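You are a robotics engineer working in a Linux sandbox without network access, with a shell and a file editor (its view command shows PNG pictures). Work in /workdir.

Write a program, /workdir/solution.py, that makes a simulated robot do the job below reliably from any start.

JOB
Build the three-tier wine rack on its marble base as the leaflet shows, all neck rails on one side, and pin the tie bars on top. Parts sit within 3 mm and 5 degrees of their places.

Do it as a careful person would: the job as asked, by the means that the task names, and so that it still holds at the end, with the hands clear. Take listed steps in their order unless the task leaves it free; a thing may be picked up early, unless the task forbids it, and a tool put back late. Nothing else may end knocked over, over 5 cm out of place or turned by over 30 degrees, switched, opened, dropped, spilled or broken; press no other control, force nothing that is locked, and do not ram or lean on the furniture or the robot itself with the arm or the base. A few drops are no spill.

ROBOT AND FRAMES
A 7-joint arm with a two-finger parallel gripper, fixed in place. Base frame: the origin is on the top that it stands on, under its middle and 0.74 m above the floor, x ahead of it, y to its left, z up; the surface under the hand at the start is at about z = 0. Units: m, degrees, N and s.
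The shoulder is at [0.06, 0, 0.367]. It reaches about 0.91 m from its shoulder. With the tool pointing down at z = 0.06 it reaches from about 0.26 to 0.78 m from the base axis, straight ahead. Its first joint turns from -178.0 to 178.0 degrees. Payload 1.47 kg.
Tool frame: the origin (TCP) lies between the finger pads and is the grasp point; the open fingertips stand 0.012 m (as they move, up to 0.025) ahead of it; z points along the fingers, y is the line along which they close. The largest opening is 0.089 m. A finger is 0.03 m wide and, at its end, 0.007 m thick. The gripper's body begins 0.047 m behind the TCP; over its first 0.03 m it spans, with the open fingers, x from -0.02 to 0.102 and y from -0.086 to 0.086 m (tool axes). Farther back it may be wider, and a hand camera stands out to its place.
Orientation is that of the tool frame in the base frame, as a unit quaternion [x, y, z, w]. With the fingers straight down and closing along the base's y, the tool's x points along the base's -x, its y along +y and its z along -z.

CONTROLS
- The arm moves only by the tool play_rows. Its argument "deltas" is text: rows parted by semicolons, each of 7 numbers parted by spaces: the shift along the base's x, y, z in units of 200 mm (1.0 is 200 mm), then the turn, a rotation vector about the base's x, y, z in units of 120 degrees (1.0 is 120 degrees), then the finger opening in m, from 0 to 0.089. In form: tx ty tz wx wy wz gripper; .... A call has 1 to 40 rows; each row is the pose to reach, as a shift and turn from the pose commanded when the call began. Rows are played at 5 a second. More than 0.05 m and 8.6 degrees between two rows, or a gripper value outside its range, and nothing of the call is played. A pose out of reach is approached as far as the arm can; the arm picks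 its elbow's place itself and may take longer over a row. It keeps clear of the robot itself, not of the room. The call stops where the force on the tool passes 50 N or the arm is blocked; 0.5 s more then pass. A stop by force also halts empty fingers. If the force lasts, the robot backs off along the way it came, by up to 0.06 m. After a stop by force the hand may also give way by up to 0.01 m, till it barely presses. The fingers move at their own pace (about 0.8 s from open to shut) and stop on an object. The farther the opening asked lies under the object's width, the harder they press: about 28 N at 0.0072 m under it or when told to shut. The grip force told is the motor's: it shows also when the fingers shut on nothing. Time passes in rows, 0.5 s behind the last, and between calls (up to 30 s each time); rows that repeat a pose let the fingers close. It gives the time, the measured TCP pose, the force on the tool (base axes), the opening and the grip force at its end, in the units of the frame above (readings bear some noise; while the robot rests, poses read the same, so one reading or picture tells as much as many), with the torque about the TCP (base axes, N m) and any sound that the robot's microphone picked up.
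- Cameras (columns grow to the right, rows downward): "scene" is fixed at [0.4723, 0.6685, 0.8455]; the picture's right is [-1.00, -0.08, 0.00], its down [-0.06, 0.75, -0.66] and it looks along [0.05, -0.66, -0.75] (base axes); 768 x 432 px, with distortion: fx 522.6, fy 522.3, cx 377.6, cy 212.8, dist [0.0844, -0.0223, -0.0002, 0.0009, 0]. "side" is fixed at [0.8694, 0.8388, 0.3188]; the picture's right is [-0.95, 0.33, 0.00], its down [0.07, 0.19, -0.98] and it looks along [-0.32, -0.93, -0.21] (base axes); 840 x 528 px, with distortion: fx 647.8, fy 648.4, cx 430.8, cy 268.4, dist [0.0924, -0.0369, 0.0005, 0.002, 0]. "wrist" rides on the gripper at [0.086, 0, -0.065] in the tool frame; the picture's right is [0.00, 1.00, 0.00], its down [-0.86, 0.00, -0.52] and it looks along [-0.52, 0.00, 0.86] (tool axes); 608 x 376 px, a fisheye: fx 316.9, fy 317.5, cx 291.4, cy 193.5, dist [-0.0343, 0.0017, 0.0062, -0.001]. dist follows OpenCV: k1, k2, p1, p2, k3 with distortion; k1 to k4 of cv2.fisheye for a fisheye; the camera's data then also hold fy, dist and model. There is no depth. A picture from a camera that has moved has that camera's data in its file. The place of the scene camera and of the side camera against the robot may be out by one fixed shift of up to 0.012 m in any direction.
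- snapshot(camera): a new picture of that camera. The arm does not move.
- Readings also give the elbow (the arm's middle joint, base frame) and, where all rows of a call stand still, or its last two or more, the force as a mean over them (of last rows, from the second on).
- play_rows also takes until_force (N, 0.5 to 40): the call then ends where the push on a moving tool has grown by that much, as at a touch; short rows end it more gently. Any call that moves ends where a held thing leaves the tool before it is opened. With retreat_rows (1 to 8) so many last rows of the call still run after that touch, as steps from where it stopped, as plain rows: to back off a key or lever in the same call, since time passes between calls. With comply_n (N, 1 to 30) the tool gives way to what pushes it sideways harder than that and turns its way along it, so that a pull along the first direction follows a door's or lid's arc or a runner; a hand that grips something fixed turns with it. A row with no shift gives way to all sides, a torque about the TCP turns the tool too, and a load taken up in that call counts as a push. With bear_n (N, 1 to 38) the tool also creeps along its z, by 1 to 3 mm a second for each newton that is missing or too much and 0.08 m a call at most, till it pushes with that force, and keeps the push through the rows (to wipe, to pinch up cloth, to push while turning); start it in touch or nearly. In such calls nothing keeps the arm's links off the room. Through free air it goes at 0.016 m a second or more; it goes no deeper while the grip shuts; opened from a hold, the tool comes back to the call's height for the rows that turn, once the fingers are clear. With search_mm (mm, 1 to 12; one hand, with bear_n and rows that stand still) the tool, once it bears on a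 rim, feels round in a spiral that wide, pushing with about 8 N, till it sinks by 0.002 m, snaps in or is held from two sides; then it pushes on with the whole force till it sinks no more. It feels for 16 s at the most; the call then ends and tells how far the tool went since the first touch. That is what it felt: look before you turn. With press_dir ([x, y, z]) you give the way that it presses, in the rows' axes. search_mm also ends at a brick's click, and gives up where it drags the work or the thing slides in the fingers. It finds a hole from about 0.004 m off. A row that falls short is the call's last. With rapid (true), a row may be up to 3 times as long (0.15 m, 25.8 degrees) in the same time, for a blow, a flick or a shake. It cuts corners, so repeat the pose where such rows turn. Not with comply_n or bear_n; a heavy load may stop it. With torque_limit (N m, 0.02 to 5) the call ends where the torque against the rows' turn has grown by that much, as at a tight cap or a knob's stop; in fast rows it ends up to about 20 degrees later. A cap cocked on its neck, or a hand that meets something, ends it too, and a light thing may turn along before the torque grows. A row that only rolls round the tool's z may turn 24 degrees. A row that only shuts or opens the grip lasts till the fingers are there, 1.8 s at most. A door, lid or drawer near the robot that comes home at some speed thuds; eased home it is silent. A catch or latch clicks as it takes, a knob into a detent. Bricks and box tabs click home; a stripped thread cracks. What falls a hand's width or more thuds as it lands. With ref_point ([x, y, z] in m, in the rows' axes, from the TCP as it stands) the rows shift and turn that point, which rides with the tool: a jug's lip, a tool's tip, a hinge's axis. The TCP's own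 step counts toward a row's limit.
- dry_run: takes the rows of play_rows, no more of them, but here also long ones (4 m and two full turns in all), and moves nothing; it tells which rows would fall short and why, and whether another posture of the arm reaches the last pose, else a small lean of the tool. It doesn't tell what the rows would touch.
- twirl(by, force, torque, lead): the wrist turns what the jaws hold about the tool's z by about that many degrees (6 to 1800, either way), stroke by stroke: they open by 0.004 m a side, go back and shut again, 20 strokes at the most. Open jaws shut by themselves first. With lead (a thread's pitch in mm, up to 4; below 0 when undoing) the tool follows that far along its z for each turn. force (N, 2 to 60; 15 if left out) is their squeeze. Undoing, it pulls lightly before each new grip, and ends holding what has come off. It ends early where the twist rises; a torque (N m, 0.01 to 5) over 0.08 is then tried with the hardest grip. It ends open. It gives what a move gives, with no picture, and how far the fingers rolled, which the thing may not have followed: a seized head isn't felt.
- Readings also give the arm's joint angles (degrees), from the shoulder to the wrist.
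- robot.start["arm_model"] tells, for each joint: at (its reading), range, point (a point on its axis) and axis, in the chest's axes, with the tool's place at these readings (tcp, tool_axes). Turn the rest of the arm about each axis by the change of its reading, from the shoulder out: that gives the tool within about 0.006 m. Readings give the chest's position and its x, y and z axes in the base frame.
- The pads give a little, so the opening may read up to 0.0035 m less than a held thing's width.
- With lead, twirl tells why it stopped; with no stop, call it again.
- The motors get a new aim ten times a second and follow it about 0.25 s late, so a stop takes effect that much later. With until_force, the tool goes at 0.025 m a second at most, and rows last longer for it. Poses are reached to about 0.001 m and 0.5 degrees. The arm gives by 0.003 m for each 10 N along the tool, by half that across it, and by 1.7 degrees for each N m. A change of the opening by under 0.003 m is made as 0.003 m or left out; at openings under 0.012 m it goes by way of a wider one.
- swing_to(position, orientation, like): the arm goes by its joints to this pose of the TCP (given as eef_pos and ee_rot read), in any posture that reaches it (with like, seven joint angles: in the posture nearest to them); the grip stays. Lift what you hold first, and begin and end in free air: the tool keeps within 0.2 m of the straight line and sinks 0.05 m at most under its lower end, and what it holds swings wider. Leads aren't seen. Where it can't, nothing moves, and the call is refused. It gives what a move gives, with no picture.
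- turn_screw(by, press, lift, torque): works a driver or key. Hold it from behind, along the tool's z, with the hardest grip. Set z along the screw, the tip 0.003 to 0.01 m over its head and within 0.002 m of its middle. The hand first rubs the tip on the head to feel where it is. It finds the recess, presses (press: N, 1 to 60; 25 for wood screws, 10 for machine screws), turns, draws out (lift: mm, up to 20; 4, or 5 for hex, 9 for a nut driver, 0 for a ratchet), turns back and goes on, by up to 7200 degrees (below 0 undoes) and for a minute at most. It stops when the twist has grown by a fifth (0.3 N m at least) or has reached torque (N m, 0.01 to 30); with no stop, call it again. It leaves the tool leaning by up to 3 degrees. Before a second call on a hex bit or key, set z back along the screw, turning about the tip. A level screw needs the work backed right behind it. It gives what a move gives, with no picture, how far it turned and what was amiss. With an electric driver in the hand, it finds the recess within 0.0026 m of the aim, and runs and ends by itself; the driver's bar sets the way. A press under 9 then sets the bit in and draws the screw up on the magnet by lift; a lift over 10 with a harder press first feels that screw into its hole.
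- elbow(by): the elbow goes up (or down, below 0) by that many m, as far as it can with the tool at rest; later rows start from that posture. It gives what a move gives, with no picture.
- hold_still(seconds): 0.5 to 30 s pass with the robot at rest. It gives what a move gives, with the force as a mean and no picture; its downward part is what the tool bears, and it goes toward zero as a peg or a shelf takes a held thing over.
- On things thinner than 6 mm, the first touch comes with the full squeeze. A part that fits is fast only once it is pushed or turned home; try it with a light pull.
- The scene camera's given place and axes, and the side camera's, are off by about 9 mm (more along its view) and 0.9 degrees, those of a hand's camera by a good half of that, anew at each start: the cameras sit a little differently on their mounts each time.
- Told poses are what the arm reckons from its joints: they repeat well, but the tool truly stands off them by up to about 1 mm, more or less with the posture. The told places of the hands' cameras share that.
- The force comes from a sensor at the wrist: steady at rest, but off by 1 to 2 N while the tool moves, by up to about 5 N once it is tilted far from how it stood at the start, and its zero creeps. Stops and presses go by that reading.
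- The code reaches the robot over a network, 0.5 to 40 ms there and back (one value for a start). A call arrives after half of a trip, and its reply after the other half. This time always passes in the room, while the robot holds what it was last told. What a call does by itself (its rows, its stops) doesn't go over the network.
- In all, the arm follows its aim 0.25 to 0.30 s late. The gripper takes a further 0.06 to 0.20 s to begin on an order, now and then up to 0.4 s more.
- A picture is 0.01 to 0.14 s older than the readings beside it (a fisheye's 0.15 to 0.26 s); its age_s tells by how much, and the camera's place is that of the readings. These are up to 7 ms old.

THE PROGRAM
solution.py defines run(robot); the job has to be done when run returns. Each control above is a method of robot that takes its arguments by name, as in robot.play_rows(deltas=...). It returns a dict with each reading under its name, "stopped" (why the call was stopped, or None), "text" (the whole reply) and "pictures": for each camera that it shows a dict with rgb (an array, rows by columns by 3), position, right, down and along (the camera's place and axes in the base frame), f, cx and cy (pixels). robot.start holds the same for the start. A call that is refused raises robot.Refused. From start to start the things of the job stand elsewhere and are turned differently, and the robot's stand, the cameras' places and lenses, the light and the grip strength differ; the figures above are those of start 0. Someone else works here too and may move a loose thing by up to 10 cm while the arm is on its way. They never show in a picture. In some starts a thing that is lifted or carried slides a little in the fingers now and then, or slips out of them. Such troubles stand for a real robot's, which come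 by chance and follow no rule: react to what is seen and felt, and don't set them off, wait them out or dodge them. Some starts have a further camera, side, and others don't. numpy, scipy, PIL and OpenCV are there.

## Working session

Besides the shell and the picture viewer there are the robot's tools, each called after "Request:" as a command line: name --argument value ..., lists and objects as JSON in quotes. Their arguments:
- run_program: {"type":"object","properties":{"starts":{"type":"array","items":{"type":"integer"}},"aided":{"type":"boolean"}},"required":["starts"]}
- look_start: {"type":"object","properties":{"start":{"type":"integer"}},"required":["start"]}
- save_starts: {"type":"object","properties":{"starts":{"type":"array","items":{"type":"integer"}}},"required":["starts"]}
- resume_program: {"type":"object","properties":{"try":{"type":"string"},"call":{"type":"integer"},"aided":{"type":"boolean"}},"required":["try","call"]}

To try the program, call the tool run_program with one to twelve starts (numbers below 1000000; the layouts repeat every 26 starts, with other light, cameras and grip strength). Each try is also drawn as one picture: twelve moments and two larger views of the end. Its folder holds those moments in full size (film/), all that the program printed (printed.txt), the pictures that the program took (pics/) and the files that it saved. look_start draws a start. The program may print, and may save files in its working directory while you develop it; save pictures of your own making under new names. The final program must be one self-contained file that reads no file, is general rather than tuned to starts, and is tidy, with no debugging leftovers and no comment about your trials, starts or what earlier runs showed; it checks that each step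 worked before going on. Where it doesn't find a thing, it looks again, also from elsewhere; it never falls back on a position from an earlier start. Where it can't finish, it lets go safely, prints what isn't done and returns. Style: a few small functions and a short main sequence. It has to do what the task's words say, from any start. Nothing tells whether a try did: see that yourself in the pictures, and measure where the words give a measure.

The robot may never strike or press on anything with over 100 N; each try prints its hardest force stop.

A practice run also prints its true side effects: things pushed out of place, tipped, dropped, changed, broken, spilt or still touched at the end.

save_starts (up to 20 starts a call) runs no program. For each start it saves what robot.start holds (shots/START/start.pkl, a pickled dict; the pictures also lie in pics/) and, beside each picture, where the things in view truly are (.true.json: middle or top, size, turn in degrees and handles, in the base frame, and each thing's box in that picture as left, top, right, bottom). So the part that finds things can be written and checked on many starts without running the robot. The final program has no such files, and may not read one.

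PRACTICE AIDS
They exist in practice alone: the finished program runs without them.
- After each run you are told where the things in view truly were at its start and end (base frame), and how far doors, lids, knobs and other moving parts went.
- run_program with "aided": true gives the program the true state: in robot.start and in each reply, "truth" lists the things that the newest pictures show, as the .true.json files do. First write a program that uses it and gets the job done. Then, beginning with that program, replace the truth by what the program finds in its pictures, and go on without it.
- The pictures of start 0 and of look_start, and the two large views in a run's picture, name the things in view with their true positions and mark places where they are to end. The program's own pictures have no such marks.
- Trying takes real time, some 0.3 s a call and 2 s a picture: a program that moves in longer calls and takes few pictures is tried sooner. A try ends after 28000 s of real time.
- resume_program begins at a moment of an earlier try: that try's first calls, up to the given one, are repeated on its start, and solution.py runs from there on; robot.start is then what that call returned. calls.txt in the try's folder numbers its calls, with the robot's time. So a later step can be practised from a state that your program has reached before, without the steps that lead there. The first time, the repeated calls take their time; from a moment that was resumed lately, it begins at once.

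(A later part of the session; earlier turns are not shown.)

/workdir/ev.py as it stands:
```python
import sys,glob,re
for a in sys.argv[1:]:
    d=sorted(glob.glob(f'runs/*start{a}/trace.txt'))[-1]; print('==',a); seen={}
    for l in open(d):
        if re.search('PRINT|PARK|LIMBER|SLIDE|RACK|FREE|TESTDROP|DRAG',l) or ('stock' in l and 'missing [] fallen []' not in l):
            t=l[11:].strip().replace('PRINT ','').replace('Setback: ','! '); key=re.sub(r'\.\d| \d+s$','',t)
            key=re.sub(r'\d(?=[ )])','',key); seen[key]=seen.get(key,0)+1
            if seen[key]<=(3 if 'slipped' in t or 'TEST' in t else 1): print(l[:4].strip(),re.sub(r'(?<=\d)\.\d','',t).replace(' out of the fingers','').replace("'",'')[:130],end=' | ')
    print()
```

Request:
run_program --starts '[266,267,268,269,270,271,272,273,274,278,279,285]'

```text
start 266: the program ran to its end; ended at 860 s after 354 calls; force stops 0; side effects: none; picture: runs/019_start266/film.png
truly, at the start (base frame, m): marble base middle [0.421, -0.326, 0.018], turned -91.0 degrees; neck rail middle [0.763, -0.098, 0.02], turned 163.0 degrees; belly rail middle [0.665, 0.101, 0.02], turned 3.0 degrees; rack post middle [0.226, -0.262, 0.053], turned -179.0 degrees; rack post middle [0.174, -0.263, 0.053], turned -179.0 degrees; rack post middle [0.122, -0.264, 0.053], turned -179.0 degrees; rack post middle [0.07, -0.264, 0.053], turned -179.0 degrees; neck rail middle [0.469, -0.045, 0.02], turned -103.0 degrees; belly rail middle [0.711, -0.283, 0.02], turned -174.0 degrees; rack post middle [0.227, -0.314, 0.053], turned -179.0 degrees; rack post middle [0.175, -0.315, 0.053], turned -179.0 degrees; rack post middle [0.123, -0.316, 0.053], turned -179.0 degrees; rack post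 middle [0.071, -0.316, 0.053], turned -179.0 degrees; neck rail middle [0.7, -0.201, 0.02], turned 179.0 degrees; belly rail middle [0.761, -0.342, 0.02], turned -168.0 degrees; tie bar middle [0.158, -0.092, 0.007], turned -88.0 degrees
truly, at the end (base frame, m): marble base middle [0.421, -0.326, 0.018], turned -91.0 degrees; neck rail middle [0.763, -0.098, 0.02], turned 163.0 degrees; belly rail middle [0.476, -0.327, 0.04], turned -92.0 degrees; rack post middle [0.226, -0.262, 0.053], turned -179.0 degrees; rack post middle [0.174, -0.263, 0.053], turned -179.0 degrees; rack post middle [0.122, -0.263, 0.053], turned -179.0 degrees; rack post middle [0.07, -0.264, 0.053], turned -179.0 degrees; neck rail middle [0.366, -0.324, 0.04], turned 89.0 degrees; belly rail middle [0.711, -0.283, 0.02], turned -174.0 degrees; rack post middle [0.226, -0.314, 0.053], turned -179.0 degrees; rack post middle [0.174, -0.315, 0.053], turned -179.0 degrees; rack post middle [0.122, -0.315, 0.053], turned -179.0 degrees; rack post middle [0.07, -0.316, 0.053], turned -179.0 degrees; neck rail middle [0.159, -0.47, 0.02], turned 147.0 degrees; belly rail middle [0.536, -0.051, 0.02], turned -51.0 degrees; tie bar middle [0.158, -0.092, 0.007], turned -88.0 degrees
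built 2 calls 354 setbacks 9

start 267: the program ran to its end; ended at 582 s after 250 calls; force stops 0; side effects: none; picture: runs/019_start267/film.png
truly, at the start (base frame, m): marble base middle [0.407, -0.162, 0.018], turned -176.0 degrees; neck rail middle [0.665, 0.035, 0.02], turned 155.0 degrees; belly rail middle [0.699, -0.251, 0.02], turned 178.0 degrees; rack post middle [0.175, -0.243, 0.053], turned -179.0 degrees; rack post middle [0.123, -0.244, 0.053], turned -179.0 degrees; rack post middle [0.071, -0.246, 0.053], turned -179.0 degrees; rack post middle [0.019, -0.247, 0.053], turned -179.0 degrees; neck rail middle [0.698, -0.125, 0.02], turned 164.0 degrees; belly rail middle [0.71, -0.299, 0.02], turned 177.0 degrees; rack post middle [0.176, -0.295, 0.053], turned -179.0 degrees; rack post middle [0.124, -0.296, 0.053], turned -179.0 degrees; rack post middle [0.072, -0.298, 0.053], turned -179.0 degrees; rack post middle [0.02, -0.299, 0.053], turned -179.0 degrees; neck rail middle [0.698, -0.202, 0.02], turned 175.0 degrees; belly rail middle [0.695, -0.396, 0.02], turned 178.0 degrees; tie bar middle [0.188, -0.062, 0.007], turned -48.0 degrees
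truly, at the end (base frame, m): marble base middle [0.407, -0.162, 0.018], turned -176.0 degrees; neck rail middle [0.665, 0.035, 0.02], turned 155.0 degrees; belly rail middle [0.411, -0.217, 0.04], turned -176.0 degrees; rack post middle [0.175, -0.243, 0.053], turned -179.0 degrees; rack post middle [0.123, -0.245, 0.053], turned -179.0 degrees; rack post middle [0.071, -0.246, 0.053], turned -179.0 degrees; rack post middle [0.019, -0.247, 0.053], turned -179.0 degrees; neck rail middle [0.766, -0.129, 0.02], turned 166.0 degrees; belly rail middle [0.71, -0.299, 0.02], turned 177.0 degrees; rack post middle [0.216, -0.224, 0.011], turned 164.0 degrees; rack post middle [0.124, -0.296, 0.053], turned -179.0 degrees; rack post middle [0.072, -0.298, 0.053], turned -179.0 degrees; rack post middle [0.02, -0.299, 0.053], turned -179.0 degrees; neck rail middle [0.403, -0.108, 0.04], turned -176.0 degrees; belly rail middle [0.695, -0.396, 0.02], turned 178.0 degrees; tie bar middle [0.384, 0.069, 0.007], turned 12.0 degrees
built 2 calls 250 setbacks 8

start 268: the program ran to its end; ended at 1171 s after 532 calls; force stops 0; side effects: none; picture: runs/019_start268/film.png
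truly, at the start (base frame, m): marble base middle [0.488, -0.07, 0.018], turned 102.0 degrees; neck rail middle [0.768, -0.004, 0.02], turned -173.0 degrees; belly rail middle [0.773, -0.157, 0.02], turned -170.0 degrees; rack post middle [0.366, -0.224, 0.053], turned -168.0 degrees; rack post middle [0.315, -0.235, 0.053], turned -168.0 degrees; rack post middle [0.264, -0.245, 0.053], turned -168.0 degrees; rack post middle [0.213, -0.255, 0.053], turned -168.0 degrees; neck rail middle [0.79, -0.092, 0.02], turned -164.0 degrees; belly rail middle [0.801, -0.216, 0.02], turned -171.0 degrees; rack post middle [0.376, -0.275, 0.053], turned -168.0 degrees; rack post middle [0.325, -0.285, 0.053], turned -168.0 degrees; rack post middle [0.274, -0.296, 0.053], turned -168.0 degrees; rack post middle [0.223, -0.306, 0.053], turned -168.0 degrees; neck rail middle [0.706, 0.135, 0.02], turned -144.0 degrees; belly rail middle [0.768, -0.281, 0.02], turned -175.0 degrees; tie bar middle [0.267, 0.002, 0.007], turned -68.0 degrees
truly, at the end (base frame, m): marble base middle [0.488, -0.07, 0.018], turned 102.0 degrees; neck rail middle [0.434, -0.082, 0.244], turned 102.0 degrees; belly rail middle [0.542, -0.059, 0.04], turned 102.0 degrees; rack post middle [0.564, -0.159, 0.091], turned -153.0 degrees; rack post middle [0.52, 0.041, 0.091], turned -123.0 degrees; rack post middle [0.413, 0.018, 0.193], turned -138.0 degrees; rack post middle [0.52, 0.041, 0.193], turned -92.0 degrees; neck rail middle [0.435, -0.081, 0.142], turned 102.0 degrees; belly rail middle [0.543, -0.059, 0.244], turned -78.0 degrees; rack post middle [0.455, -0.181, 0.091], turned -153.0 degrees; rack post middle [0.413, 0.018, 0.091], turned -139.0 degrees; rack post middle [0.457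, -0.182, 0.193], turned 62.0 degrees; rack post middle [0.565, -0.159, 0.193], turned -121.0 degrees; neck rail middle [0.434, -0.082, 0.04], turned 102.0 degrees; belly rail middle [0.543, -0.059, 0.142], turned -78.0 degrees; tie bar middle [0.467, 0.029, 0.271], turned 13.0 degrees
built 20 calls 532 setbacks 5

start 269: the program ran to its end; ended at 1023 s after 524 calls; force stops 0; side effects: none; picture: runs/019_start269/film.png
truly, at the start (base frame, m): marble base middle [0.549, 0.076, 0.018], turned -12.0 degrees; neck rail middle [0.342, 0.329, 0.02], turned 22.0 degrees; belly rail middle [0.721, 0.28, 0.02], turned -131.0 degrees; rack post middle [0.419, -0.095, 0.053], turned -128.0 degrees; rack post middle [0.387, -0.136, 0.053], turned -128.0 degrees; rack post middle [0.355, -0.177, 0.053], turned -128.0 degrees; rack post middle [0.323, -0.218, 0.053], turned -128.0 degrees; neck rail middle [0.609, 0.388, 0.02], turned -106.0 degrees; belly rail middle [0.818, 0.299, 0.02], turned 53.0 degrees; rack post middle [0.46, -0.128, 0.053], turned -128.0 degrees; rack post middle [0.428, -0.168, 0.053], turned -128.0 degrees; rack post middle [0.396, -0.209, 0.053], turned -128.0 degrees; rack post middle [0.364, -0.25, 0.053], turned -128.0 degrees; neck rail middle [0.699, 0.342, 0.02], turned -135.0 degrees; belly rail middle [0.827, 0.217, 0.02], turned -122.0 degrees; tie bar middle [0.201, 0.032, 0.007], turned 132.0 degrees
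truly, at the end (base frame, m): marble base middle [0.549, 0.076, 0.018], turned -12.0 degrees; neck rail middle [0.537, 0.022, 0.04], turned -12.0 degrees; belly rail middle [0.562, 0.129, 0.04], turned 168.0 degrees; rack post middle [0.419, -0.095, 0.053], turned -128.0 degrees; rack post middle [0.387, -0.136, 0.053], turned -128.0 degrees; rack post middle [0.355, -0.177, 0.053], turned -128.0 degrees; rack post middle [0.323, -0.218, 0.053], turned -128.0 degrees; neck rail middle [0.36, 0.387, 0.118], turned -128.0 degrees; belly rail middle [0.528, 0.422, 0.02], turned -3.0 degrees; rack post middle [0.46, -0.128, 0.053], turned -128.0 degrees; rack post middle [0.428, -0.168, 0.053], turned -128.0 degrees; rack post middle [0.396, -0.209, 0.053], turned -128.0 degrees; rack post middle [0.364, -0.25, 0.053], turned -128.0 degrees; neck rail middle [0.699, 0.342, 0.02], turned -135.0 degrees; belly rail middle [0.377, 0.288, 0.02], turned -3.0 degrees; tie bar middle [0.201, 0.032, 0.007], turned 132.0 degrees
built 2 calls 524 setbacks 10

start 270: the program ran to its end; ended at 1375 s after 614 calls; force stops 0; side effects: none; picture: runs/019_start270/film.png
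truly, at the start (base frame, m): marble base middle [0.496, -0.146, 0.018], turned 112.0 degrees; neck rail middle [0.616, 0.114, 0.02], turned 30.0 degrees; belly rail middle [0.794, -0.211, 0.02], turned -171.0 degrees; rack post middle [0.35, -0.289, 0.053], turned -175.0 degrees; rack post middle [0.298, -0.293, 0.053], turned -175.0 degrees; rack post middle [0.246, -0.298, 0.053], turned -175.0 degrees; rack post middle [0.194, -0.302, 0.053], turned -175.0 degrees; neck rail middle [0.804, -0.037, 0.02], turned -163.0 degrees; belly rail middle [0.85, -0.242, 0.02], turned -170.0 degrees; rack post middle [0.354, -0.34, 0.053], turned -175.0 degrees; rack post middle [0.303, -0.345, 0.053], turned -175.0 degrees; rack post middle [0.251, -0.35, 0.053], turned -175.0 degrees; rack post middle [0.199, -0.354, 0.053], turned -175.0 degrees; neck rail middle [0.814, -0.125, 0.02], turned 174.0 degrees; belly rail middle [0.701, -0.329, 0.02], turned 16.0 degrees; tie bar middle [0.276, -0.077, 0.007], turned -171.0 degrees
truly, at the end (base frame, m): marble base middle [0.496, -0.146, 0.018], turned 112.0 degrees; neck rail middle [0.445, -0.167, 0.04], turned -68.0 degrees; belly rail middle [0.547, -0.126, 0.142], turned 112.0 degrees; rack post middle [0.585, -0.221, 0.091], turned -158.0 degrees; rack post middle [0.509, -0.032, 0.091], turned -144.0 degrees; rack post middle [0.585, -0.22, 0.193], turned -158.0 degrees; rack post middle [0.407, -0.072, 0.193], turned 127.0 degrees; neck rail middle [0.445, -0.167, 0.142], turned 112.0 degrees; belly rail middle [0.547, -0.125, 0.244], turned -68.0 degrees; rack post middle [0.483, -0.261, 0.091], turned -174.0 degrees; rack post middle [0.408, -0.073, 0.091], turned -143.0 degrees; rack post middle [0.51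, -0.03, 0.193], turned -49.0 degrees; rack post middle [0.483, -0.261, 0.193], turned -143.0 degrees; neck rail middle [0.445, -0.167, 0.244], turned 112.0 degrees; belly rail middle [0.548, -0.126, 0.04], turned -68.0 degrees; tie bar middle [0.458, -0.052, 0.271], turned -157.0 degrees
built 20 calls 614 setbacks 9

start 271: the program ran to its end; ended at 1688 s after 650 calls; force stops 0; side effects: none; picture: runs/019_start271/film.png
truly, at the start (base frame, m): marble base middle [0.403, -0.124, 0.018], turned 2.0 degrees; neck rail middle [0.729, -0.034, 0.02], turned 44.0 degrees; belly rail middle [0.752, -0.288, 0.02], turned -180.0 degrees; rack post middle [0.256, -0.438, 0.053], turned 167.0 degrees; rack post middle [0.205, -0.426, 0.053], turned 167.0 degrees; rack post middle [0.155, -0.414, 0.053], turned 167.0 degrees; rack post middle [0.104, -0.402, 0.053], turned 167.0 degrees; neck rail middle [0.738, -0.168, 0.02], turned 176.0 degrees; belly rail middle [0.716, -0.338, 0.02], turned -175.0 degrees; rack post middle [0.244, -0.488, 0.053], turned 167.0 degrees; rack post middle [0.193, -0.476, 0.053], turned 167.0 degrees; rack post middle [0.143, -0.465, 0.053], turned 167.0 degrees; rack post middle [0.092, -0.453, 0.053], turned 167.0 degrees; neck rail middle [0.692, -0.241, 0.02], turned -177.0 degrees; belly rail middle [0.788, -0.411, 0.02], turned 172.0 degrees; tie bar middle [0.137, -0.152, 0.007], turned 173.0 degrees
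truly, at the end (base frame, m): marble base middle [0.403, -0.124, 0.018], turned 2.0 degrees; neck rail middle [0.602, -0.065, 0.033], turned -63.0 degrees; belly rail middle [0.405, -0.179, 0.04], turned -178.0 degrees; rack post middle [0.303, -0.183, 0.091], turned -178.0 degrees; rack post middle [0.503, -0.065, 0.091], turned -149.0 degrees; rack post middle [0.204, -0.427, 0.053], turned 167.0 degrees; rack post middle [0.218, -0.377, 0.053], turned -179.0 degrees; neck rail middle [0.675, -0.129, 0.02], turned -103.0 degrees; belly rail middle [0.01, -0.478, 0.02], turned 84.0 degrees; rack post middle [0.299, -0.072, 0.091], turned -148.0 degrees; rack post middle [0.507, -0.176, 0.091], turned -163.0 degrees; rack post middle [0.243, -0.489, 0.053], turned 152.0 degrees; rack post middle [0.256, -0.438, 0.053], turned -179.0 degrees; neck rail middle [0.401, -0.069, 0.04], turned -178.0 degrees; belly rail middle [0.417, -0.321, 0.118], turned -177.0 degrees; tie bar middle [0.416, -0.394, 0.007], turned 177.0 degrees
built 6 calls 650 setbacks 11

start 272: the program ran to its end; ended at 1722 s after 731 calls; force stops 0; side effects: none; picture: runs/019_start272/film.png
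truly, at the start (base frame, m): marble base middle [0.468, -0.126, 0.018], turned -172.0 degrees; neck rail middle [0.715, 0.039, 0.02], turned -16.0 degrees; belly rail middle [0.769, -0.163, 0.02], turned -175.0 degrees; rack post middle [0.287, -0.297, 0.053], turned -154.0 degrees; rack post middle [0.241, -0.32, 0.053], turned -154.0 degrees; rack post middle [0.194, -0.343, 0.053], turned -154.0 degrees; rack post middle [0.147, -0.366, 0.053], turned -154.0 degrees; neck rail middle [0.789, -0.058, 0.02], turned -176.0 degrees; belly rail middle [0.776, -0.226, 0.02], turned 180.0 degrees; rack post middle [0.31, -0.343, 0.053], turned -154.0 degrees; rack post middle [0.264, -0.366, 0.053], turned -154.0 degrees; rack post middle [0.217, -0.389, 0.053], turned -154.0 degrees; rack post middle [0.171, -0.413, 0.053], turned -154.0 degrees; neck rail middle [0.789, -0.105, 0.02], turned -172.0 degrees; belly rail middle [0.684, -0.309, 0.02], turned 2.0 degrees; tie bar middle [0.353, 0.049, 0.007], turned -113.0 degrees
truly, at the end (base frame, m): marble base middle [0.468, -0.126, 0.018], turned -172.0 degrees; neck rail middle [0.461, -0.072, 0.142], turned 8.0 degrees; belly rail middle [0.476, -0.181, 0.04], turned -172.0 degrees; rack post middle [0.576, -0.167, 0.091], turned -157.0 degrees; rack post middle [0.576, -0.167, 0.193], turned -112.0 degrees; rack post middle [0.562, -0.058, 0.193], turned -52.0 degrees; rack post middle [0.562, -0.058, 0.091], turned -52.0 degrees; neck rail middle [0.46, -0.072, 0.04], turned -172.0 degrees; belly rail middle [0.475, -0.181, 0.244], turned 7.0 degrees; rack post middle [0.375, -0.195, 0.091], turned -163.0 degrees; rack post middle [0.374, -0.194, 0.193], turned 91.0 degrees; rack post middle [0.359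, -0.085, 0.193], turned -67.0 degrees; rack post middle [0.359, -0.086, 0.091], turned -67.0 degrees; neck rail middle [0.461, -0.072, 0.244], turned 8.0 degrees; belly rail middle [0.475, -0.18, 0.142], turned 8.0 degrees; tie bar middle [0.569, -0.113, 0.271], turned 98.0 degrees
built 20 calls 731 setbacks 5

start 273: the program ran to its end; ended at 930 s after 456 calls; force stops 0; side effects: none; picture: runs/019_start273/film.png
truly, at the start (base frame, m): marble base middle [0.425, -0.038, 0.018], turned 86.0 degrees; neck rail middle [0.676, -0.078, 0.02], turned 10.0 degrees; belly rail middle [0.769, -0.248, 0.02], turned -175.0 degrees; rack post middle [0.35, -0.31, 0.053], turned -174.0 degrees; rack post middle [0.298, -0.315, 0.053], turned -174.0 degrees; rack post middle [0.246, -0.321, 0.053], turned -174.0 degrees; rack post middle [0.194, -0.327, 0.053], turned -174.0 degrees; neck rail middle [0.751, -0.131, 0.02], turned -171.0 degrees; belly rail middle [0.508, -0.354, 0.02], turned 135.0 degrees; rack post middle [0.355, -0.361, 0.053], turned -174.0 degrees; rack post middle [0.304, -0.367, 0.053], turned -174.0 degrees; rack post middle [0.252, -0.373, 0.053], turned -174.0 degrees; rack post middle [0.2, -0.378, 0.053], turned -174.0 degrees; neck rail middle [0.751, -0.18, 0.02], turned -175.0 degrees; belly rail middle [0.797, -0.33, 0.02], turned -169.0 degrees; tie bar middle [0.25, -0.042, 0.007], turned 131.0 degrees
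truly, at the end (base frame, m): marble base middle [0.425, -0.038, 0.018], turned 86.0 degrees; neck rail middle [0.37, -0.033, 0.04], turned -94.0 degrees; belly rail middle [0.48, -0.041, 0.142], turned 86.0 degrees; rack post middle [0.364, -0.135, 0.091], turned -154.0 degrees; rack post middle [0.487, 0.061, 0.091], turned -124.0 degrees; rack post middle [0.378, 0.069, 0.193], turned -124.0 degrees; rack post middle [0.488, 0.061, 0.193], turned -94.0 degrees; neck rail middle [0.371, -0.033, 0.142], turned 86.0 degrees; belly rail middle [0.479, -0.041, 0.04], turned 86.0 degrees; rack post middle [0.472, -0.143, 0.091], turned -154.0 degrees; rack post middle [0.377, 0.069, 0.091], turned -124.0 degrees; rack post middle [0.364, -0.135, 0.193], turned -155.0 degrees; rack post middle [0.473, -0.143, 0.193], turned -124.0 degrees; neck rail middle [0.371, -0.033, 0.244], turned 86.0 degrees; belly rail middle [0.48, -0.041, 0.244], turned 86.0 degrees; tie bar middle [0.418, -0.139, 0.271], turned 176.0 degrees
built 20 calls 456 setbacks 3

start 274: the program ran to its end; ended at 888 s after 424 calls; force stops 0; side effects: none; picture: runs/019_start274/film.png
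truly, at the start (base frame, m): marble base middle [0.414, -0.256, 0.018], turned 179.0 degrees; neck rail middle [0.598, -0.019, 0.02], turned 157.0 degrees; belly rail middle [0.399, -0.426, 0.02], turned -19.0 degrees; rack post middle [0.225, -0.348, 0.053], turned 179.0 degrees; rack post middle [0.173, -0.347, 0.053], turned 179.0 degrees; rack post middle [0.121, -0.346, 0.053], turned 179.0 degrees; rack post middle [0.069, -0.345, 0.053], turned 179.0 degrees; neck rail middle [0.717, -0.158, 0.02], turned 163.0 degrees; belly rail middle [0.661, -0.396, 0.02], turned 173.0 degrees; rack post middle [0.224, -0.4, 0.053], turned 179.0 degrees; rack post middle [0.172, -0.399, 0.053], turned 179.0 degrees; rack post middle [0.12, -0.398, 0.053], turned 179.0 degrees; rack post middle [0.068, -0.396, 0.053], turned 179.0 degrees; neck rail middle [0.725, -0.327, 0.02], turned -171.0 degrees; belly rail middle [0.697, -0.454, 0.02], turned -178.0 degrees; tie bar middle [0.126, -0.185, 0.007], turned 155.0 degrees
truly, at the end (base frame, m): marble base middle [0.414, -0.256, 0.018], turned 179.0 degrees; neck rail middle [0.415, -0.201, 0.244], turned 179.0 degrees; belly rail middle [0.413, -0.31, 0.244], turned -1.0 degrees; rack post middle [0.311, -0.308, 0.091], turned 178.0 degrees; rack post middle [0.515, -0.313, 0.091], turned -166.0 degrees; rack post middle [0.518, -0.203, 0.193], turned -166.0 degrees; rack post middle [0.515, -0.312, 0.193], turned -121.0 degrees; neck rail middle [0.415, -0.2, 0.142], turned 179.0 degrees; belly rail middle [0.413, -0.311, 0.04], turned 179.0 degrees; rack post middle [0.313, -0.199, 0.091], turned -166.0 degrees; rack post middle [0.517, -0.202, 0.091], turned -166.0 degrees; rack post middle [0.313, -0.198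, 0.193], turned -166.0 degrees; rack post middle [0.311, -0.308, 0.193], turned -137.0 degrees; neck rail middle [0.415, -0.201, 0.04], turned 179.0 degrees; belly rail middle [0.413, -0.31, 0.142], turned 179.0 degrees; tie bar middle [0.515, -0.257, 0.271], turned 89.0 degrees
built 20 calls 424 setbacks 3

start 278: the program ran to its end; ended at 870 s after 406 calls; force stops 0; side effects: none; picture: runs/019_start278/film.png
truly, at the start (base frame, m): marble base middle [0.453, -0.459, 0.018], turned -84.0 degrees; neck rail middle [0.724, -0.147, 0.02], turned 18.0 degrees; belly rail middle [0.793, -0.28, 0.02], turned 179.0 degrees; rack post middle [0.309, -0.258, 0.053], turned 177.0 degrees; rack post middle [0.257, -0.255, 0.053], turned 177.0 degrees; rack post middle [0.205, -0.253, 0.053], turned 177.0 degrees; rack post middle [0.153, -0.25, 0.053], turned 177.0 degrees; neck rail middle [0.547, -0.092, 0.02], turned -99.0 degrees; belly rail middle [0.761, -0.32, 0.02], turned 180.0 degrees; rack post middle [0.306, -0.31, 0.053], turned 177.0 degrees; rack post middle [0.254, -0.307, 0.053], turned 177.0 degrees; rack post middle [0.202, -0.305, 0.053], turned 177.0 degrees; rack post middle [0.15, -0.302, 0.053], turned 177.0 degrees; neck rail middle [0.717, -0.234, 0.02], turned -179.0 degrees; belly rail middle [0.699, -0.371, 0.02], turned -2.0 degrees; tie bar middle [0.294, -0.062, 0.007], turned 93.0 degrees
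truly, at the end (base frame, m): marble base middle [0.453, -0.459, 0.018], turned -84.0 degrees; neck rail middle [0.398, -0.464, 0.04], turned -84.0 degrees; belly rail middle [0.507, -0.453, 0.142], turned 96.0 degrees; rack post middle [0.518, -0.553, 0.091], turned -99.0 degrees; rack post middle [0.497, -0.351, 0.091], turned -174.0 degrees; rack post middle [0.387, -0.363, 0.193], turned 171.0 degrees; rack post middle [0.497, -0.35, 0.193], turned -159.0 degrees; neck rail middle [0.398, -0.464, 0.142], turned -84.0 degrees; belly rail middle [0.508, -0.453, 0.244], turned 96.0 degrees; rack post middle [0.409, -0.565, 0.091], turned -159.0 degrees; rack post middle [0.388, -0.363, 0.091], turned 171.0 degrees; rack post middle [0.409, -0.565, 0.193], turned -144.0 degrees; rack post middle [0.517, -0.554, 0.193], turned 126.0 degrees; neck rail middle [0.398, -0.464, 0.244], turned 96.0 degrees; belly rail middle [0.507, -0.452, 0.04], turned -84.0 degrees; tie bar middle [0.463, -0.559, 0.271], turned 6.0 degrees
built 20 calls 406 setbacks 1

start 279: the program ran to its end; ended at 1127 s after 449 calls; force stops 0; side effects: none; picture: runs/019_start279/film.png
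truly, at the start (base frame, m): marble base middle [0.448, -0.448, 0.018], turned 15.0 degrees; neck rail middle [0.545, 0.126, 0.02], turned -137.0 degrees; belly rail middle [0.729, -0.145, 0.02], turned -176.0 degrees; rack post middle [0.32, -0.241, 0.053], turned -173.0 degrees; rack post middle [0.268, -0.248, 0.053], turned -173.0 degrees; rack post middle [0.217, -0.255, 0.053], turned -173.0 degrees; rack post middle [0.165, -0.261, 0.053], turned -173.0 degrees; neck rail middle [0.762, 0.009, 0.02], turned -177.0 degrees; belly rail middle [0.785, -0.192, 0.02], turned -171.0 degrees; rack post middle [0.327, -0.293, 0.053], turned -173.0 degrees; rack post middle [0.275, -0.299, 0.053], turned -173.0 degrees; rack post middle [0.224, -0.306, 0.053], turned -173.0 degrees; rack post middle [0.172, -0.313, 0.053], turned -173.0 degrees; neck rail middle [0.706, -0.066, 0.02], turned -171.0 degrees; belly rail middle [0.813, -0.246, 0.02], turned -166.0 degrees; tie bar middle [0.396, -0.028, 0.007], turned -83.0 degrees
truly, at the end (base frame, m): marble base middle [0.448, -0.448, 0.018], turned 15.0 degrees; neck rail middle [0.434, -0.395, 0.142], turned -165.0 degrees; belly rail middle [0.462, -0.5, 0.244], turned -165.0 degrees; rack post middle [0.364, -0.527, 0.091], turned -135.0 degrees; rack post middle [0.533, -0.368, 0.091], turned 179.0 degrees; rack post middle [0.363, -0.526, 0.193], turned -106.0 degrees; rack post middle [0.56, -0.474, 0.193], turned -30.0 degrees; neck rail middle [0.434, -0.395, 0.244], turned -165.0 degrees; belly rail middle [0.462, -0.501, 0.142], turned -165.0 degrees; rack post middle [0.336, -0.421, 0.091], turned -59.0 degrees; rack post middle [0.56, -0.474, 0.091], turned -150.0 degrees; rack post middle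 [0.335, -0.42, 0.193], turned 165.0 degrees; rack post middle [0.533, -0.369, 0.193], turned -150.0 degrees; neck rail middle [0.434, -0.395, 0.04], turned -165.0 degrees; belly rail middle [0.462, -0.501, 0.04], turned -165.0 degrees; tie bar middle [0.349, -0.474, 0.271], turned 104.0 degrees
built 20 calls 449 setbacks 3

start 285: the program ran to its end; ended at 1476 s after 651 calls; force stops 0; side effects: none; picture: runs/019_start285/film.png
truly, at the start (base frame, m): marble base middle [0.44, 0.143, 0.018], turned -48.0 degrees; neck rail middle [0.466, 0.405, 0.02], turned -53.0 degrees; belly rail middle [0.76, 0.264, 0.02], turned -132.0 degrees; rack post middle [0.339, -0.049, 0.053], turned -130.0 degrees; rack post middle [0.305, -0.088, 0.053], turned -130.0 degrees; rack post middle [0.272, -0.128, 0.053], turned -130.0 degrees; rack post middle [0.238, -0.168, 0.053], turned -130.0 degrees; neck rail middle [0.649, 0.349, 0.02], turned -138.0 degrees; belly rail middle [0.625, -0.074, 0.02], turned -162.0 degrees; rack post middle [0.379, -0.082, 0.053], turned -130.0 degrees; rack post middle [0.345, -0.122, 0.053], turned -130.0 degrees; rack post middle [0.311, -0.162, 0.053], turned -130.0 degrees; rack post middle [0.278, -0.201, 0.053], turned -130.0 degrees; neck rail middle [0.704, 0.313, 0.02], turned -143.0 degrees; belly rail middle [0.76, 0.179, 0.02], turned -142.0 degrees; tie bar middle [0.281, 0.276, 0.007], turned 31.0 degrees
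truly, at the end (base frame, m): marble base middle [0.44, 0.143, 0.018], turned -48.0 degrees; neck rail middle [0.4, 0.107, 0.244], turned 132.0 degrees; belly rail middle [0.481, 0.18, 0.142], turned 132.0 degrees; rack post middle [0.55, 0.105, 0.091], turned -123.0 degrees; rack post middle [0.414, 0.256, 0.091], turned -93.0 degrees; rack post middle [0.331, 0.182, 0.193], turned -108.0 degrees; rack post middle [0.414, 0.256, 0.193], turned -48.0 degrees; neck rail middle [0.4, 0.107, 0.04], turned 132.0 degrees; belly rail middle [0.481, 0.18, 0.244], turned 132.0 degrees; rack post middle [0.468, 0.031, 0.091], turned -139.0 degrees; rack post middle [0.332, 0.183, 0.091], turned -108.0 degrees; rack post middle [0.468, 0.032, 0.193], turned -138.0 degrees; rack post middle [0.55, 0.104, 0.193], turned -78.0 degrees; neck rail middle [0.4, 0.107, 0.142], turned 132.0 degrees; belly rail middle [0.481, 0.18, 0.04], turned 132.0 degrees; tie bar middle [0.372, 0.22, 0.271], turned 41.0 degrees
built 20 calls 651 setbacks 6
```

```bash
cd /workdir && ls && wc -l src/*.py && python3 ev.py 266 267 269 271 2>&1 | cut -c1-220
```

```text
ba0.py
build.py
cal.pkl
calls.py
common.py
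dev.py
dry.py
e.py
ev.py
exp_tail.py
explib.py
geo.py
kin.py
m0.npy
mc
mc0.py
mc1.py
mc2.py
meas.py
meas2.py
mont.py
o1.txt
o2.txt
pics
plot_layouts.py
runs
scenes.pkl
shots
slips.py
solution.py
src
src_v0
src_v1
src_v2
src_v3
start0
stats.py
sub.py
t1.py
t10.py
t11.py
t12.py
t13.py
t14.py
t15.py
t16.py
t17.py
t18.py
t19.py
t2.py
t20.py
t3.py
t4.py
t5.py
t6.py
t7.py
t8.py
t9.py
v
  165 src/a_base.py
   62 src/arm0.py
  145 src/b_view.py
  120 src/c_fit.py
  369 src/d_plan.py
  200 src/e_scene.py
   84 src/f_arm.py
  353 src/g_job.py
   91 src/z_dev.py
 1589 total
== 266
49 TESTDROP neck rail b (22 -82 99) | 51 ! the neck rail slipped. | 60 stock 3 views; missing [neck rail] fallen [] 6s | 79 stock 11 views; missing [neck rail] fallen [] 19s | 112 SLIDE (0 -0 3) 6 deg | 116 SLIDE (2 -0 -
== 267
48 ! the neck rail could not be gripped. | 87 PARK tie bar (415 -30 7) | 101 PARK tie bar (187 -61 7) | 125 TESTDROP post b (-117 -6 140) | 127 ! the post slipped. | 136 stock 3 views; missing [] fallen [(post, (216 -224
== 269
44 TESTDROP neck rail b (-22 -28 94) | 46 ! the neck rail slipped. | 53 stock 3 views; missing [] fallen [(neck rail, (571 125 31))] 6s | 61 TESTDROP neck rail b (104 -103 102) | 63 ! the neck rail slipped. | 78 TESTDROP
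== 271
75 PARK belly rail (788 -411 20) | 92 PARK tie bar (137 -152 7) | 197 TESTDROP belly rail b (27 -149 174) | 199 ! the belly rail slipped. | 206 stock 3 views; missing [] fallen [(belly rail, (386 -333 28)), (pin, (268 -3
```

```bash
cd /workdir && cat src/a_base.py src/b_view.py
```

```text
"""Builds the three-tier wine rack on its marble base, guided by the wrist camera and by touch."""
from contextlib import suppress
from copy import copy
from dataclasses import dataclass, replace
from functools import cache
from itertools import islice, product

import cv2
import numpy as np
from numpy.linalg import inv
from scipy.spatial import cKDTree
from scipy.spatial.transform import Rotation
from scipy.special import expit

MM = 0.001
UP = np.array([0.0, 0.0, 1.0])
FLAT = np.array([1.0, 1.0, 0.0])


class Setback(Exception):
    """A step did not work and may be tried afresh."""


class Lost(Setback):
    """A thing is no longer where it was believed to be."""

    def __init__(self, reason, thing):
        super().__init__(reason)
        self.thing = thing


class Cramped(Setback):
    """The arm has wound itself into a posture in which it cannot go on."""


class Stuck(Exception):
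    """The job cannot go on."""


# ---------------------------------------------------------------- frames

def turn(axis, degrees):
    """Pose turned about its x (0), y (1) or z (2) axis."""
    c, s = np.cos(np.radians(degrees)), np.sin(np.radians(degrees))
    i, j = (axis + 1) % 3, (axis + 2) % 3
    pose = np.eye(4)
    pose[i, i], pose[i, j], pose[j, i], pose[j, j] = c, -s, s, c
    return pose


def shift(offset, axes=np.eye(3)):
    pose = np.eye(4)
    pose[:3, :3], pose[:3, 3] = axes, offset
    return pose


def nudge(step, about=np.zeros(3)):
    """Motion by a shift (step[:3]) and a rotation vector (step[3:]) about a point."""
    return shift(about + step[:3], Rotation.from_rotvec(step[3:]).as_matrix()) @ shift(-about)


def apply(pose, points):
    return np.asarray(points) @ pose[:3, :3].T + pose[:3, 3]


def heading(vector):
    return np.degrees(np.arctan2(vector[1], vector[0]))


def length(vectors):
    return np.linalg.norm(vectors, axis=-1)


def apart(a, b):
    """Distance (m) and angle (degrees) between two poses."""
    cosine = (np.sum(a[:3, :3] * b[:3, :3]) - 1) / 2
    return length(a[:3, 3] - b[:3, 3]), np.degrees(np.arccos(np.clip(cosine, -1, 1)))


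# ---------------------------------------------------------------- the parts

def dense(line, step):
    """The polyline with points at most a step apart."""
    line = np.array(line, float)
    pieces = [np.linspace(a, b, int(length(b - a) / step) + 2)[:-1] for a, b in zip(line, line[1:])]
    return np.concatenate(pieces + [line[-1:]])


def block(size_x, size_y, height, step=8):
    """Shapes are stacks of closed rings, sized in mm, with the origin in the middle of the foot."""
    ring = dense(np.array([(-1, -1), (1, -1), (1, 1), (-1, 1), (-1, -1)]) * [size_x / 2, size_y / 2], step)
    return MM * np.array([np.insert(ring, 2, z, axis=1) for z in (0, height)])


def lathe(*profile):
    angle = np.linspace(0, 2 * np.pi, 25)
    return MM * np.array([np.c_[r * np.cos(angle), r * np.sin(angle), 0 * angle + z] for r, z in dense(profile, 12)])


def rail(half_notch, depth):
    """A rail's shape and its notched top face."""
    radius = (half_notch ** 2 + depth ** 2) / (2 * depth)
    x = np.linspace(-half_notch, half_notch, 13)
    z = 40 - depth + radius - np.sqrt(radius ** 2 - x ** 2)
    top = dense([(-118, 40), *zip(x - 43, z), *zip(x + 43, z), (118, 40)], 8)
    side = np.r_[top, dense([(118, 40), (118, 0), (-118, 0), (-118, 40)], 8)]
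    rings = MM * np.array([np.insert(side, 1, y, axis=1) for y in (-11, 11)])
    return rings, rings[:, :len(top)].swapaxes(0, 1)


class Kind:
    """A sort of part; its face is the surface whose outline shows best while it stands upright."""

    def __init__(self, name, colour, rings, face=None, holes=(), is_round=False):
        self.name, self.colour, self.rings, self.is_round = name, colour, rings, is_round
        self.face = rings if face is None else face
        self.size = np.ptp(rings, axis=(0, 1))
        self.holes = np.array([(x * MM, 0, self.size[2]) for x in holes])


BASE = Kind('marble base', 'pale', block(260, 160, 20), block(259, 159, 18.9)[1:])
HOLDER = Kind('post holder', 'wood', block(200, 148, 22), block(200, 148, 22)[1:])
NECK = Kind('neck rail', 'wood', *rail(15, 10), holes=(-102, 102))
BELLY = Kind('belly rail', 'wood', *rail(35, 22), holes=(-102, 102))
BAR = Kind('tie bar', 'brown', block(138, 24, 14), holes=(-55, 55))
POST = Kind('post', 'black', lathe((2.8, 0), (5, 3), (5, 15), (11, 15), (11, 77), (5, 77), (5, 89), (2.8, 92)),
            is_round=True)
PIN = Kind('pin', 'brass', lathe((2.8, 0), (5, 3), (5, 29.5), (10.5, 29.5), (10.5, 40.5), (7.2, 44)), is_round=True)
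LEAFLET = Kind('leaflet', 'pale', block(420, 302, 2))
WALL = Kind('wall', 'pale', block(1000, 4000, 2000, 500))
SILL = Kind('window sill', 'pale', block(1054, 4000, 45, 500))
RIM = lathe((5.4, 0))[0]
SOCKETS = MM * np.array(list(product((-78, -26, 26, 78), (-52, 0, 52), (7,))))


@dataclass(eq=False)
class Thing:
    kind: Kind
    pose: np.ndarray

    @property
    def points(self):
        return apply(self.pose, self.kind.rings).reshape(-1, 3)

    @property
    def middle(self):
        return apply(self.pose, UP * self.kind.size[2] / 2)

    @property
    def long_axis(self):
        return self.pose[:3, np.argmax(self.kind.size)]

    @property
    def upright(self):
        return self.pose[2, 2] > 0.8

    @property
    def figure(self):
        """The shape that pictures are compared with, in the thing's own frame."""
        return self.kind.face if self.upright else self.kind.rings

    def is_under(self, place):
        return (np.abs(apply(inv(self.pose), place)) < self.kind.size / 2)[:2].all()


# ---------------------------------------------------------------- pictures

# A finger's inner and outer face at each z of the tool frame, in mm.
FINGER = ((0, 7, 25), (0, 7, 16), (0, 7, 6), (0, 12, 4), (0, 14, -12), (4, 22, -18), (4, 35, -32), (4, 43, -62))
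# The gamma and the colour mixes that fall most sharply at the edge of each material.
CONTRASTS = {'pale': (1.7, [(1, 0, 0)]), 'wood': (1.7, [(1, 0, -1)]), 'brown': (1.7, [(1.5, -0.8, -1), (0, -0.7, 0)]),
             'brass': (0.6, [(0.3, 0.5, -1)]), 'black': (1.7, [(-0.4, -0.4, -0.2)])}
ON_TABLE = np.diag([0.02, 0.02, 0, 0, 0, 0.1])
SLIGHTLY = np.diag([0.003, 0.003, 0.003, 0.03, 0.03, 0.03])
FIXED = np.zeros((6, 6))
FROM_NEAR, FROM_AFAR = (8, 5, 3, 2), (16, 12, 8, 5, 3, 2, 2)  # how many pixels off each round of a fit looks for edges


def fingers(opening):
    """The shapes of both fingers in the tool frame."""
    drawn_back = 0.055 - np.sqrt(0.055 ** 2 - (opening / 2 - 0.009) ** 2)
    rings = MM * np.array([[(-15, a, z), (-15, b, z), (15, b, z), (15, a, z), (-15, a, z)] for a, b, z in FINGER])
    rings += [0, opening / 2, -drawn_back]
    return rings, rings * [1, -1, 1]


def sample(image, pixels):
    """The image's values at an array of pixel positions."""
    shape = pixels.shape[:-1]
    grid = np.float32(pixels).reshape(shape[0], -1, 2)
    return cv2.remap(image, grid, None, cv2.INTER_LINEAR).reshape(shape + image.shape[2:])


def paint(canvas, rings):
    """Fills the silhouette of a shape whose rings are given in pixels."""
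    rings = np.int32(np.round(rings * 16))
    quads = np.stack([rings[:-1, :-1], rings[:-1, 1:], rings[1:, 1:], rings[1:, :-1]], 2).reshape(-1, 4, 2)
    for polygon in (rings[0], rings[-1], *quads):
        cv2.fillPoly(canvas, [polygon], 1, shift=4)
    return canvas


def grow(mask, cells):
    return cv2.dilate(np.uint8(mask), cv2.getStructuringElement(cv2.MORPH_ELLIPSE, (2 * cells + 1,) * 2))


def tones(rgb):
    """Lightness, warmth and greenness on a log scale."""
    red, green, blue = np.moveaxis(np.log(rgb + 6), -1, 0)
    return np.stack([green, red - blue, green - (red + blue) / 2], -1)


class Camera:
    """What all wrist pictures share: the table's tones, the correction of the mount and the things that may hide others."""

    def __init__(self, picture):
        found = tones(cv2.blur(np.float32(picture['rgb']), (5, 5))).reshape(-1, 3)
        found = found[found[:, 0] > 3.9]
        self.table = np.median(found[found[:, 1] < np.percentile(found[:, 1], 5) + 0.17], 0)
        self.mount, self.crowd = np.eye(4), lambda thing: []


class View:
    """One picture of the wrist camera."""

    def __init__(self, camera, picture, tool, opening):
        self.camera, self.tool, self.opening = camera, tool, opening
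        axes = np.array([picture['right'], picture['down'], picture['along']]).T
        self.told = shift(picture['position'], Rotation.from_matrix(axes).as_matrix())
        self.focus = np.array([picture['f'], picture['fy']])
        self.centre = np.array([picture['cx'], picture['cy']])
        self.angles = np.linspace(0, 1.5, 300)
        self.radii = self.angles * np.polyval([*picture['dist'][::-1], 1], self.angles ** 2)
        self.rgb = cv2.GaussianBlur(np.float32(picture['rgb']), (0, 0), 0.6)
        self.mask()

    @property
    def pose(self):
        return self.told @ self.camera.mount

    def mask(self):
        """Blanks out the rim of the lens and the fingers."""
        rows, columns = np.indices(self.rgb.shape[:2])
        hidden = np.uint8(np.hypot(columns - self.centre[0], rows - self.centre[1]) > 1.01 * self.focus[0])
        hidden[[0, -1]] = hidden[:, [0, -1]] = 1
        for finger in fingers(self.opening):
            paint(hidden, self.project(apply(self.tool, finger)))
        self.sight = 1 - grow(hidden, 5)

    def project(self, points):
        local = apply(inv(self.pose), points)
        off_axis = length(local[..., :2]) + 1e-12
        radius = np.interp(np.arctan2(off_axis, local[..., 2]), self.angles, self.radii)
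        return self.centre + self.focus * local[..., :2] * (radius / off_axis)[..., None]

    def in_sight(self, pixels):
        return sample(self.sight, pixels) > 0

    def sight_down_to(self, z):
        """The pixels in sight that no known thing above this height takes up."""
        hidden = 1 - self.sight
        for thing in self.camera.crowd(None):
            if thing.points[:, 2].max() > z and apply(inv(self.pose), thing.points)[:, 2].min() > 0:
                paint(hidden, self.project(apply(thing.pose, thing.kind.rings)))
        return 1 - hidden

    def unhidden(self, points, thing):
        """Which of the thing's points do not lie behind the box of another one."""
        clear = np.ones(len(points), bool)
        for other in self.camera.crowd(thing):
            start = (points - other.middle) @ other.pose[:3, :3]
            way = (self.told[:3, 3] - points) @ other.pose[:3, :3] + 1e-9
            middle, half = -start / way, np.abs(other.kind.size / 2 / way)
            clear &= (middle - half).max(1, initial=0) > (middle + half).min(1, initial=1)
        return clear

    def likeness(self, colour, pixels):
        """From 0 to 1, how well these pixels suit a material."""
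        light, warm, green = np.moveaxis(tones(sample(self.rgb, pixels)) - self.camera.table, -1, 0)
        table = expit((0.2 - warm) / 0.03) * expit((0.45 - light) / 0.05) * expit((0.08 - green) / 0.015)
        black = expit((-0.4 - light) / 0.1) * expit((0.58 - warm) / 0.04)
        brown = expit((-0.03 - green) / 0.01) * expit((0.15 - light) / 0.08)
        others = {'pale': expit((light + 0.1) / 0.08) * expit((0.54 - warm) / 0.03),
                  'wood': expit((warm - 0.53) / 0.04) * expit(green / 0.012) * expit((light + 0.5) / 0.2),
                  'brown': brown, 'black': black, 'brass': (1 - black) * (1 - brown)}
        return table if colour == 'table' else (1 - table) * others[colour]


def outline(view, thing, zoom=4):
    """Pixels in sight along the thing's expected outline and holes, their outward normals and their points in space."""
    points = apply(thing.pose, thing.figure)
    pixels = view.project(points)
    low, high = np.clip([pixels.min((0, 1)) - 2, pixels.max((0, 1)) + 2], 0, view.rgb.shape[1::-1])
    canvas = paint(np.zeros(np.int32((high - low) * zoom + 1)[::-1], np.uint8), (pixels - low) * zoom)
    points = points.reshape(-1, 3)
    for hole in thing.kind.holes if thing.upright else ():
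        rim = apply(thing.pose, hole + RIM)
        cv2.fillPoly(canvas, [np.int32((view.project(rim) - low) * zoom * 16)], 0, shift=4)
        points = np.r_[points, rim]
    lines = [c[:, 0] for c in cv2.findContours(canvas, cv2.RETR_LIST, cv2.CHAIN_APPROX_NONE)[0] if len(c) > 30]
    if not lines:
        return np.zeros((0, 2)), np.zeros((0, 2)), np.zeros((0, 3))
    edge = np.concatenate([c[::6] for c in lines]) / zoom + low
    along = np.concatenate([(np.roll(c, -5, 0) - np.roll(c, 5, 0))[::6] for c in lines])
    normals = along[:, ::-1] * [-1, 1] / np.maximum(length(along), 1)[:, None]
    points = points[cKDTree(view.project(points)).query(edge)[1]]
    seen = view.in_sight(edge) & view.unhidden(points, thing)
    return edge[seen], normals[seen], points[seen]
```

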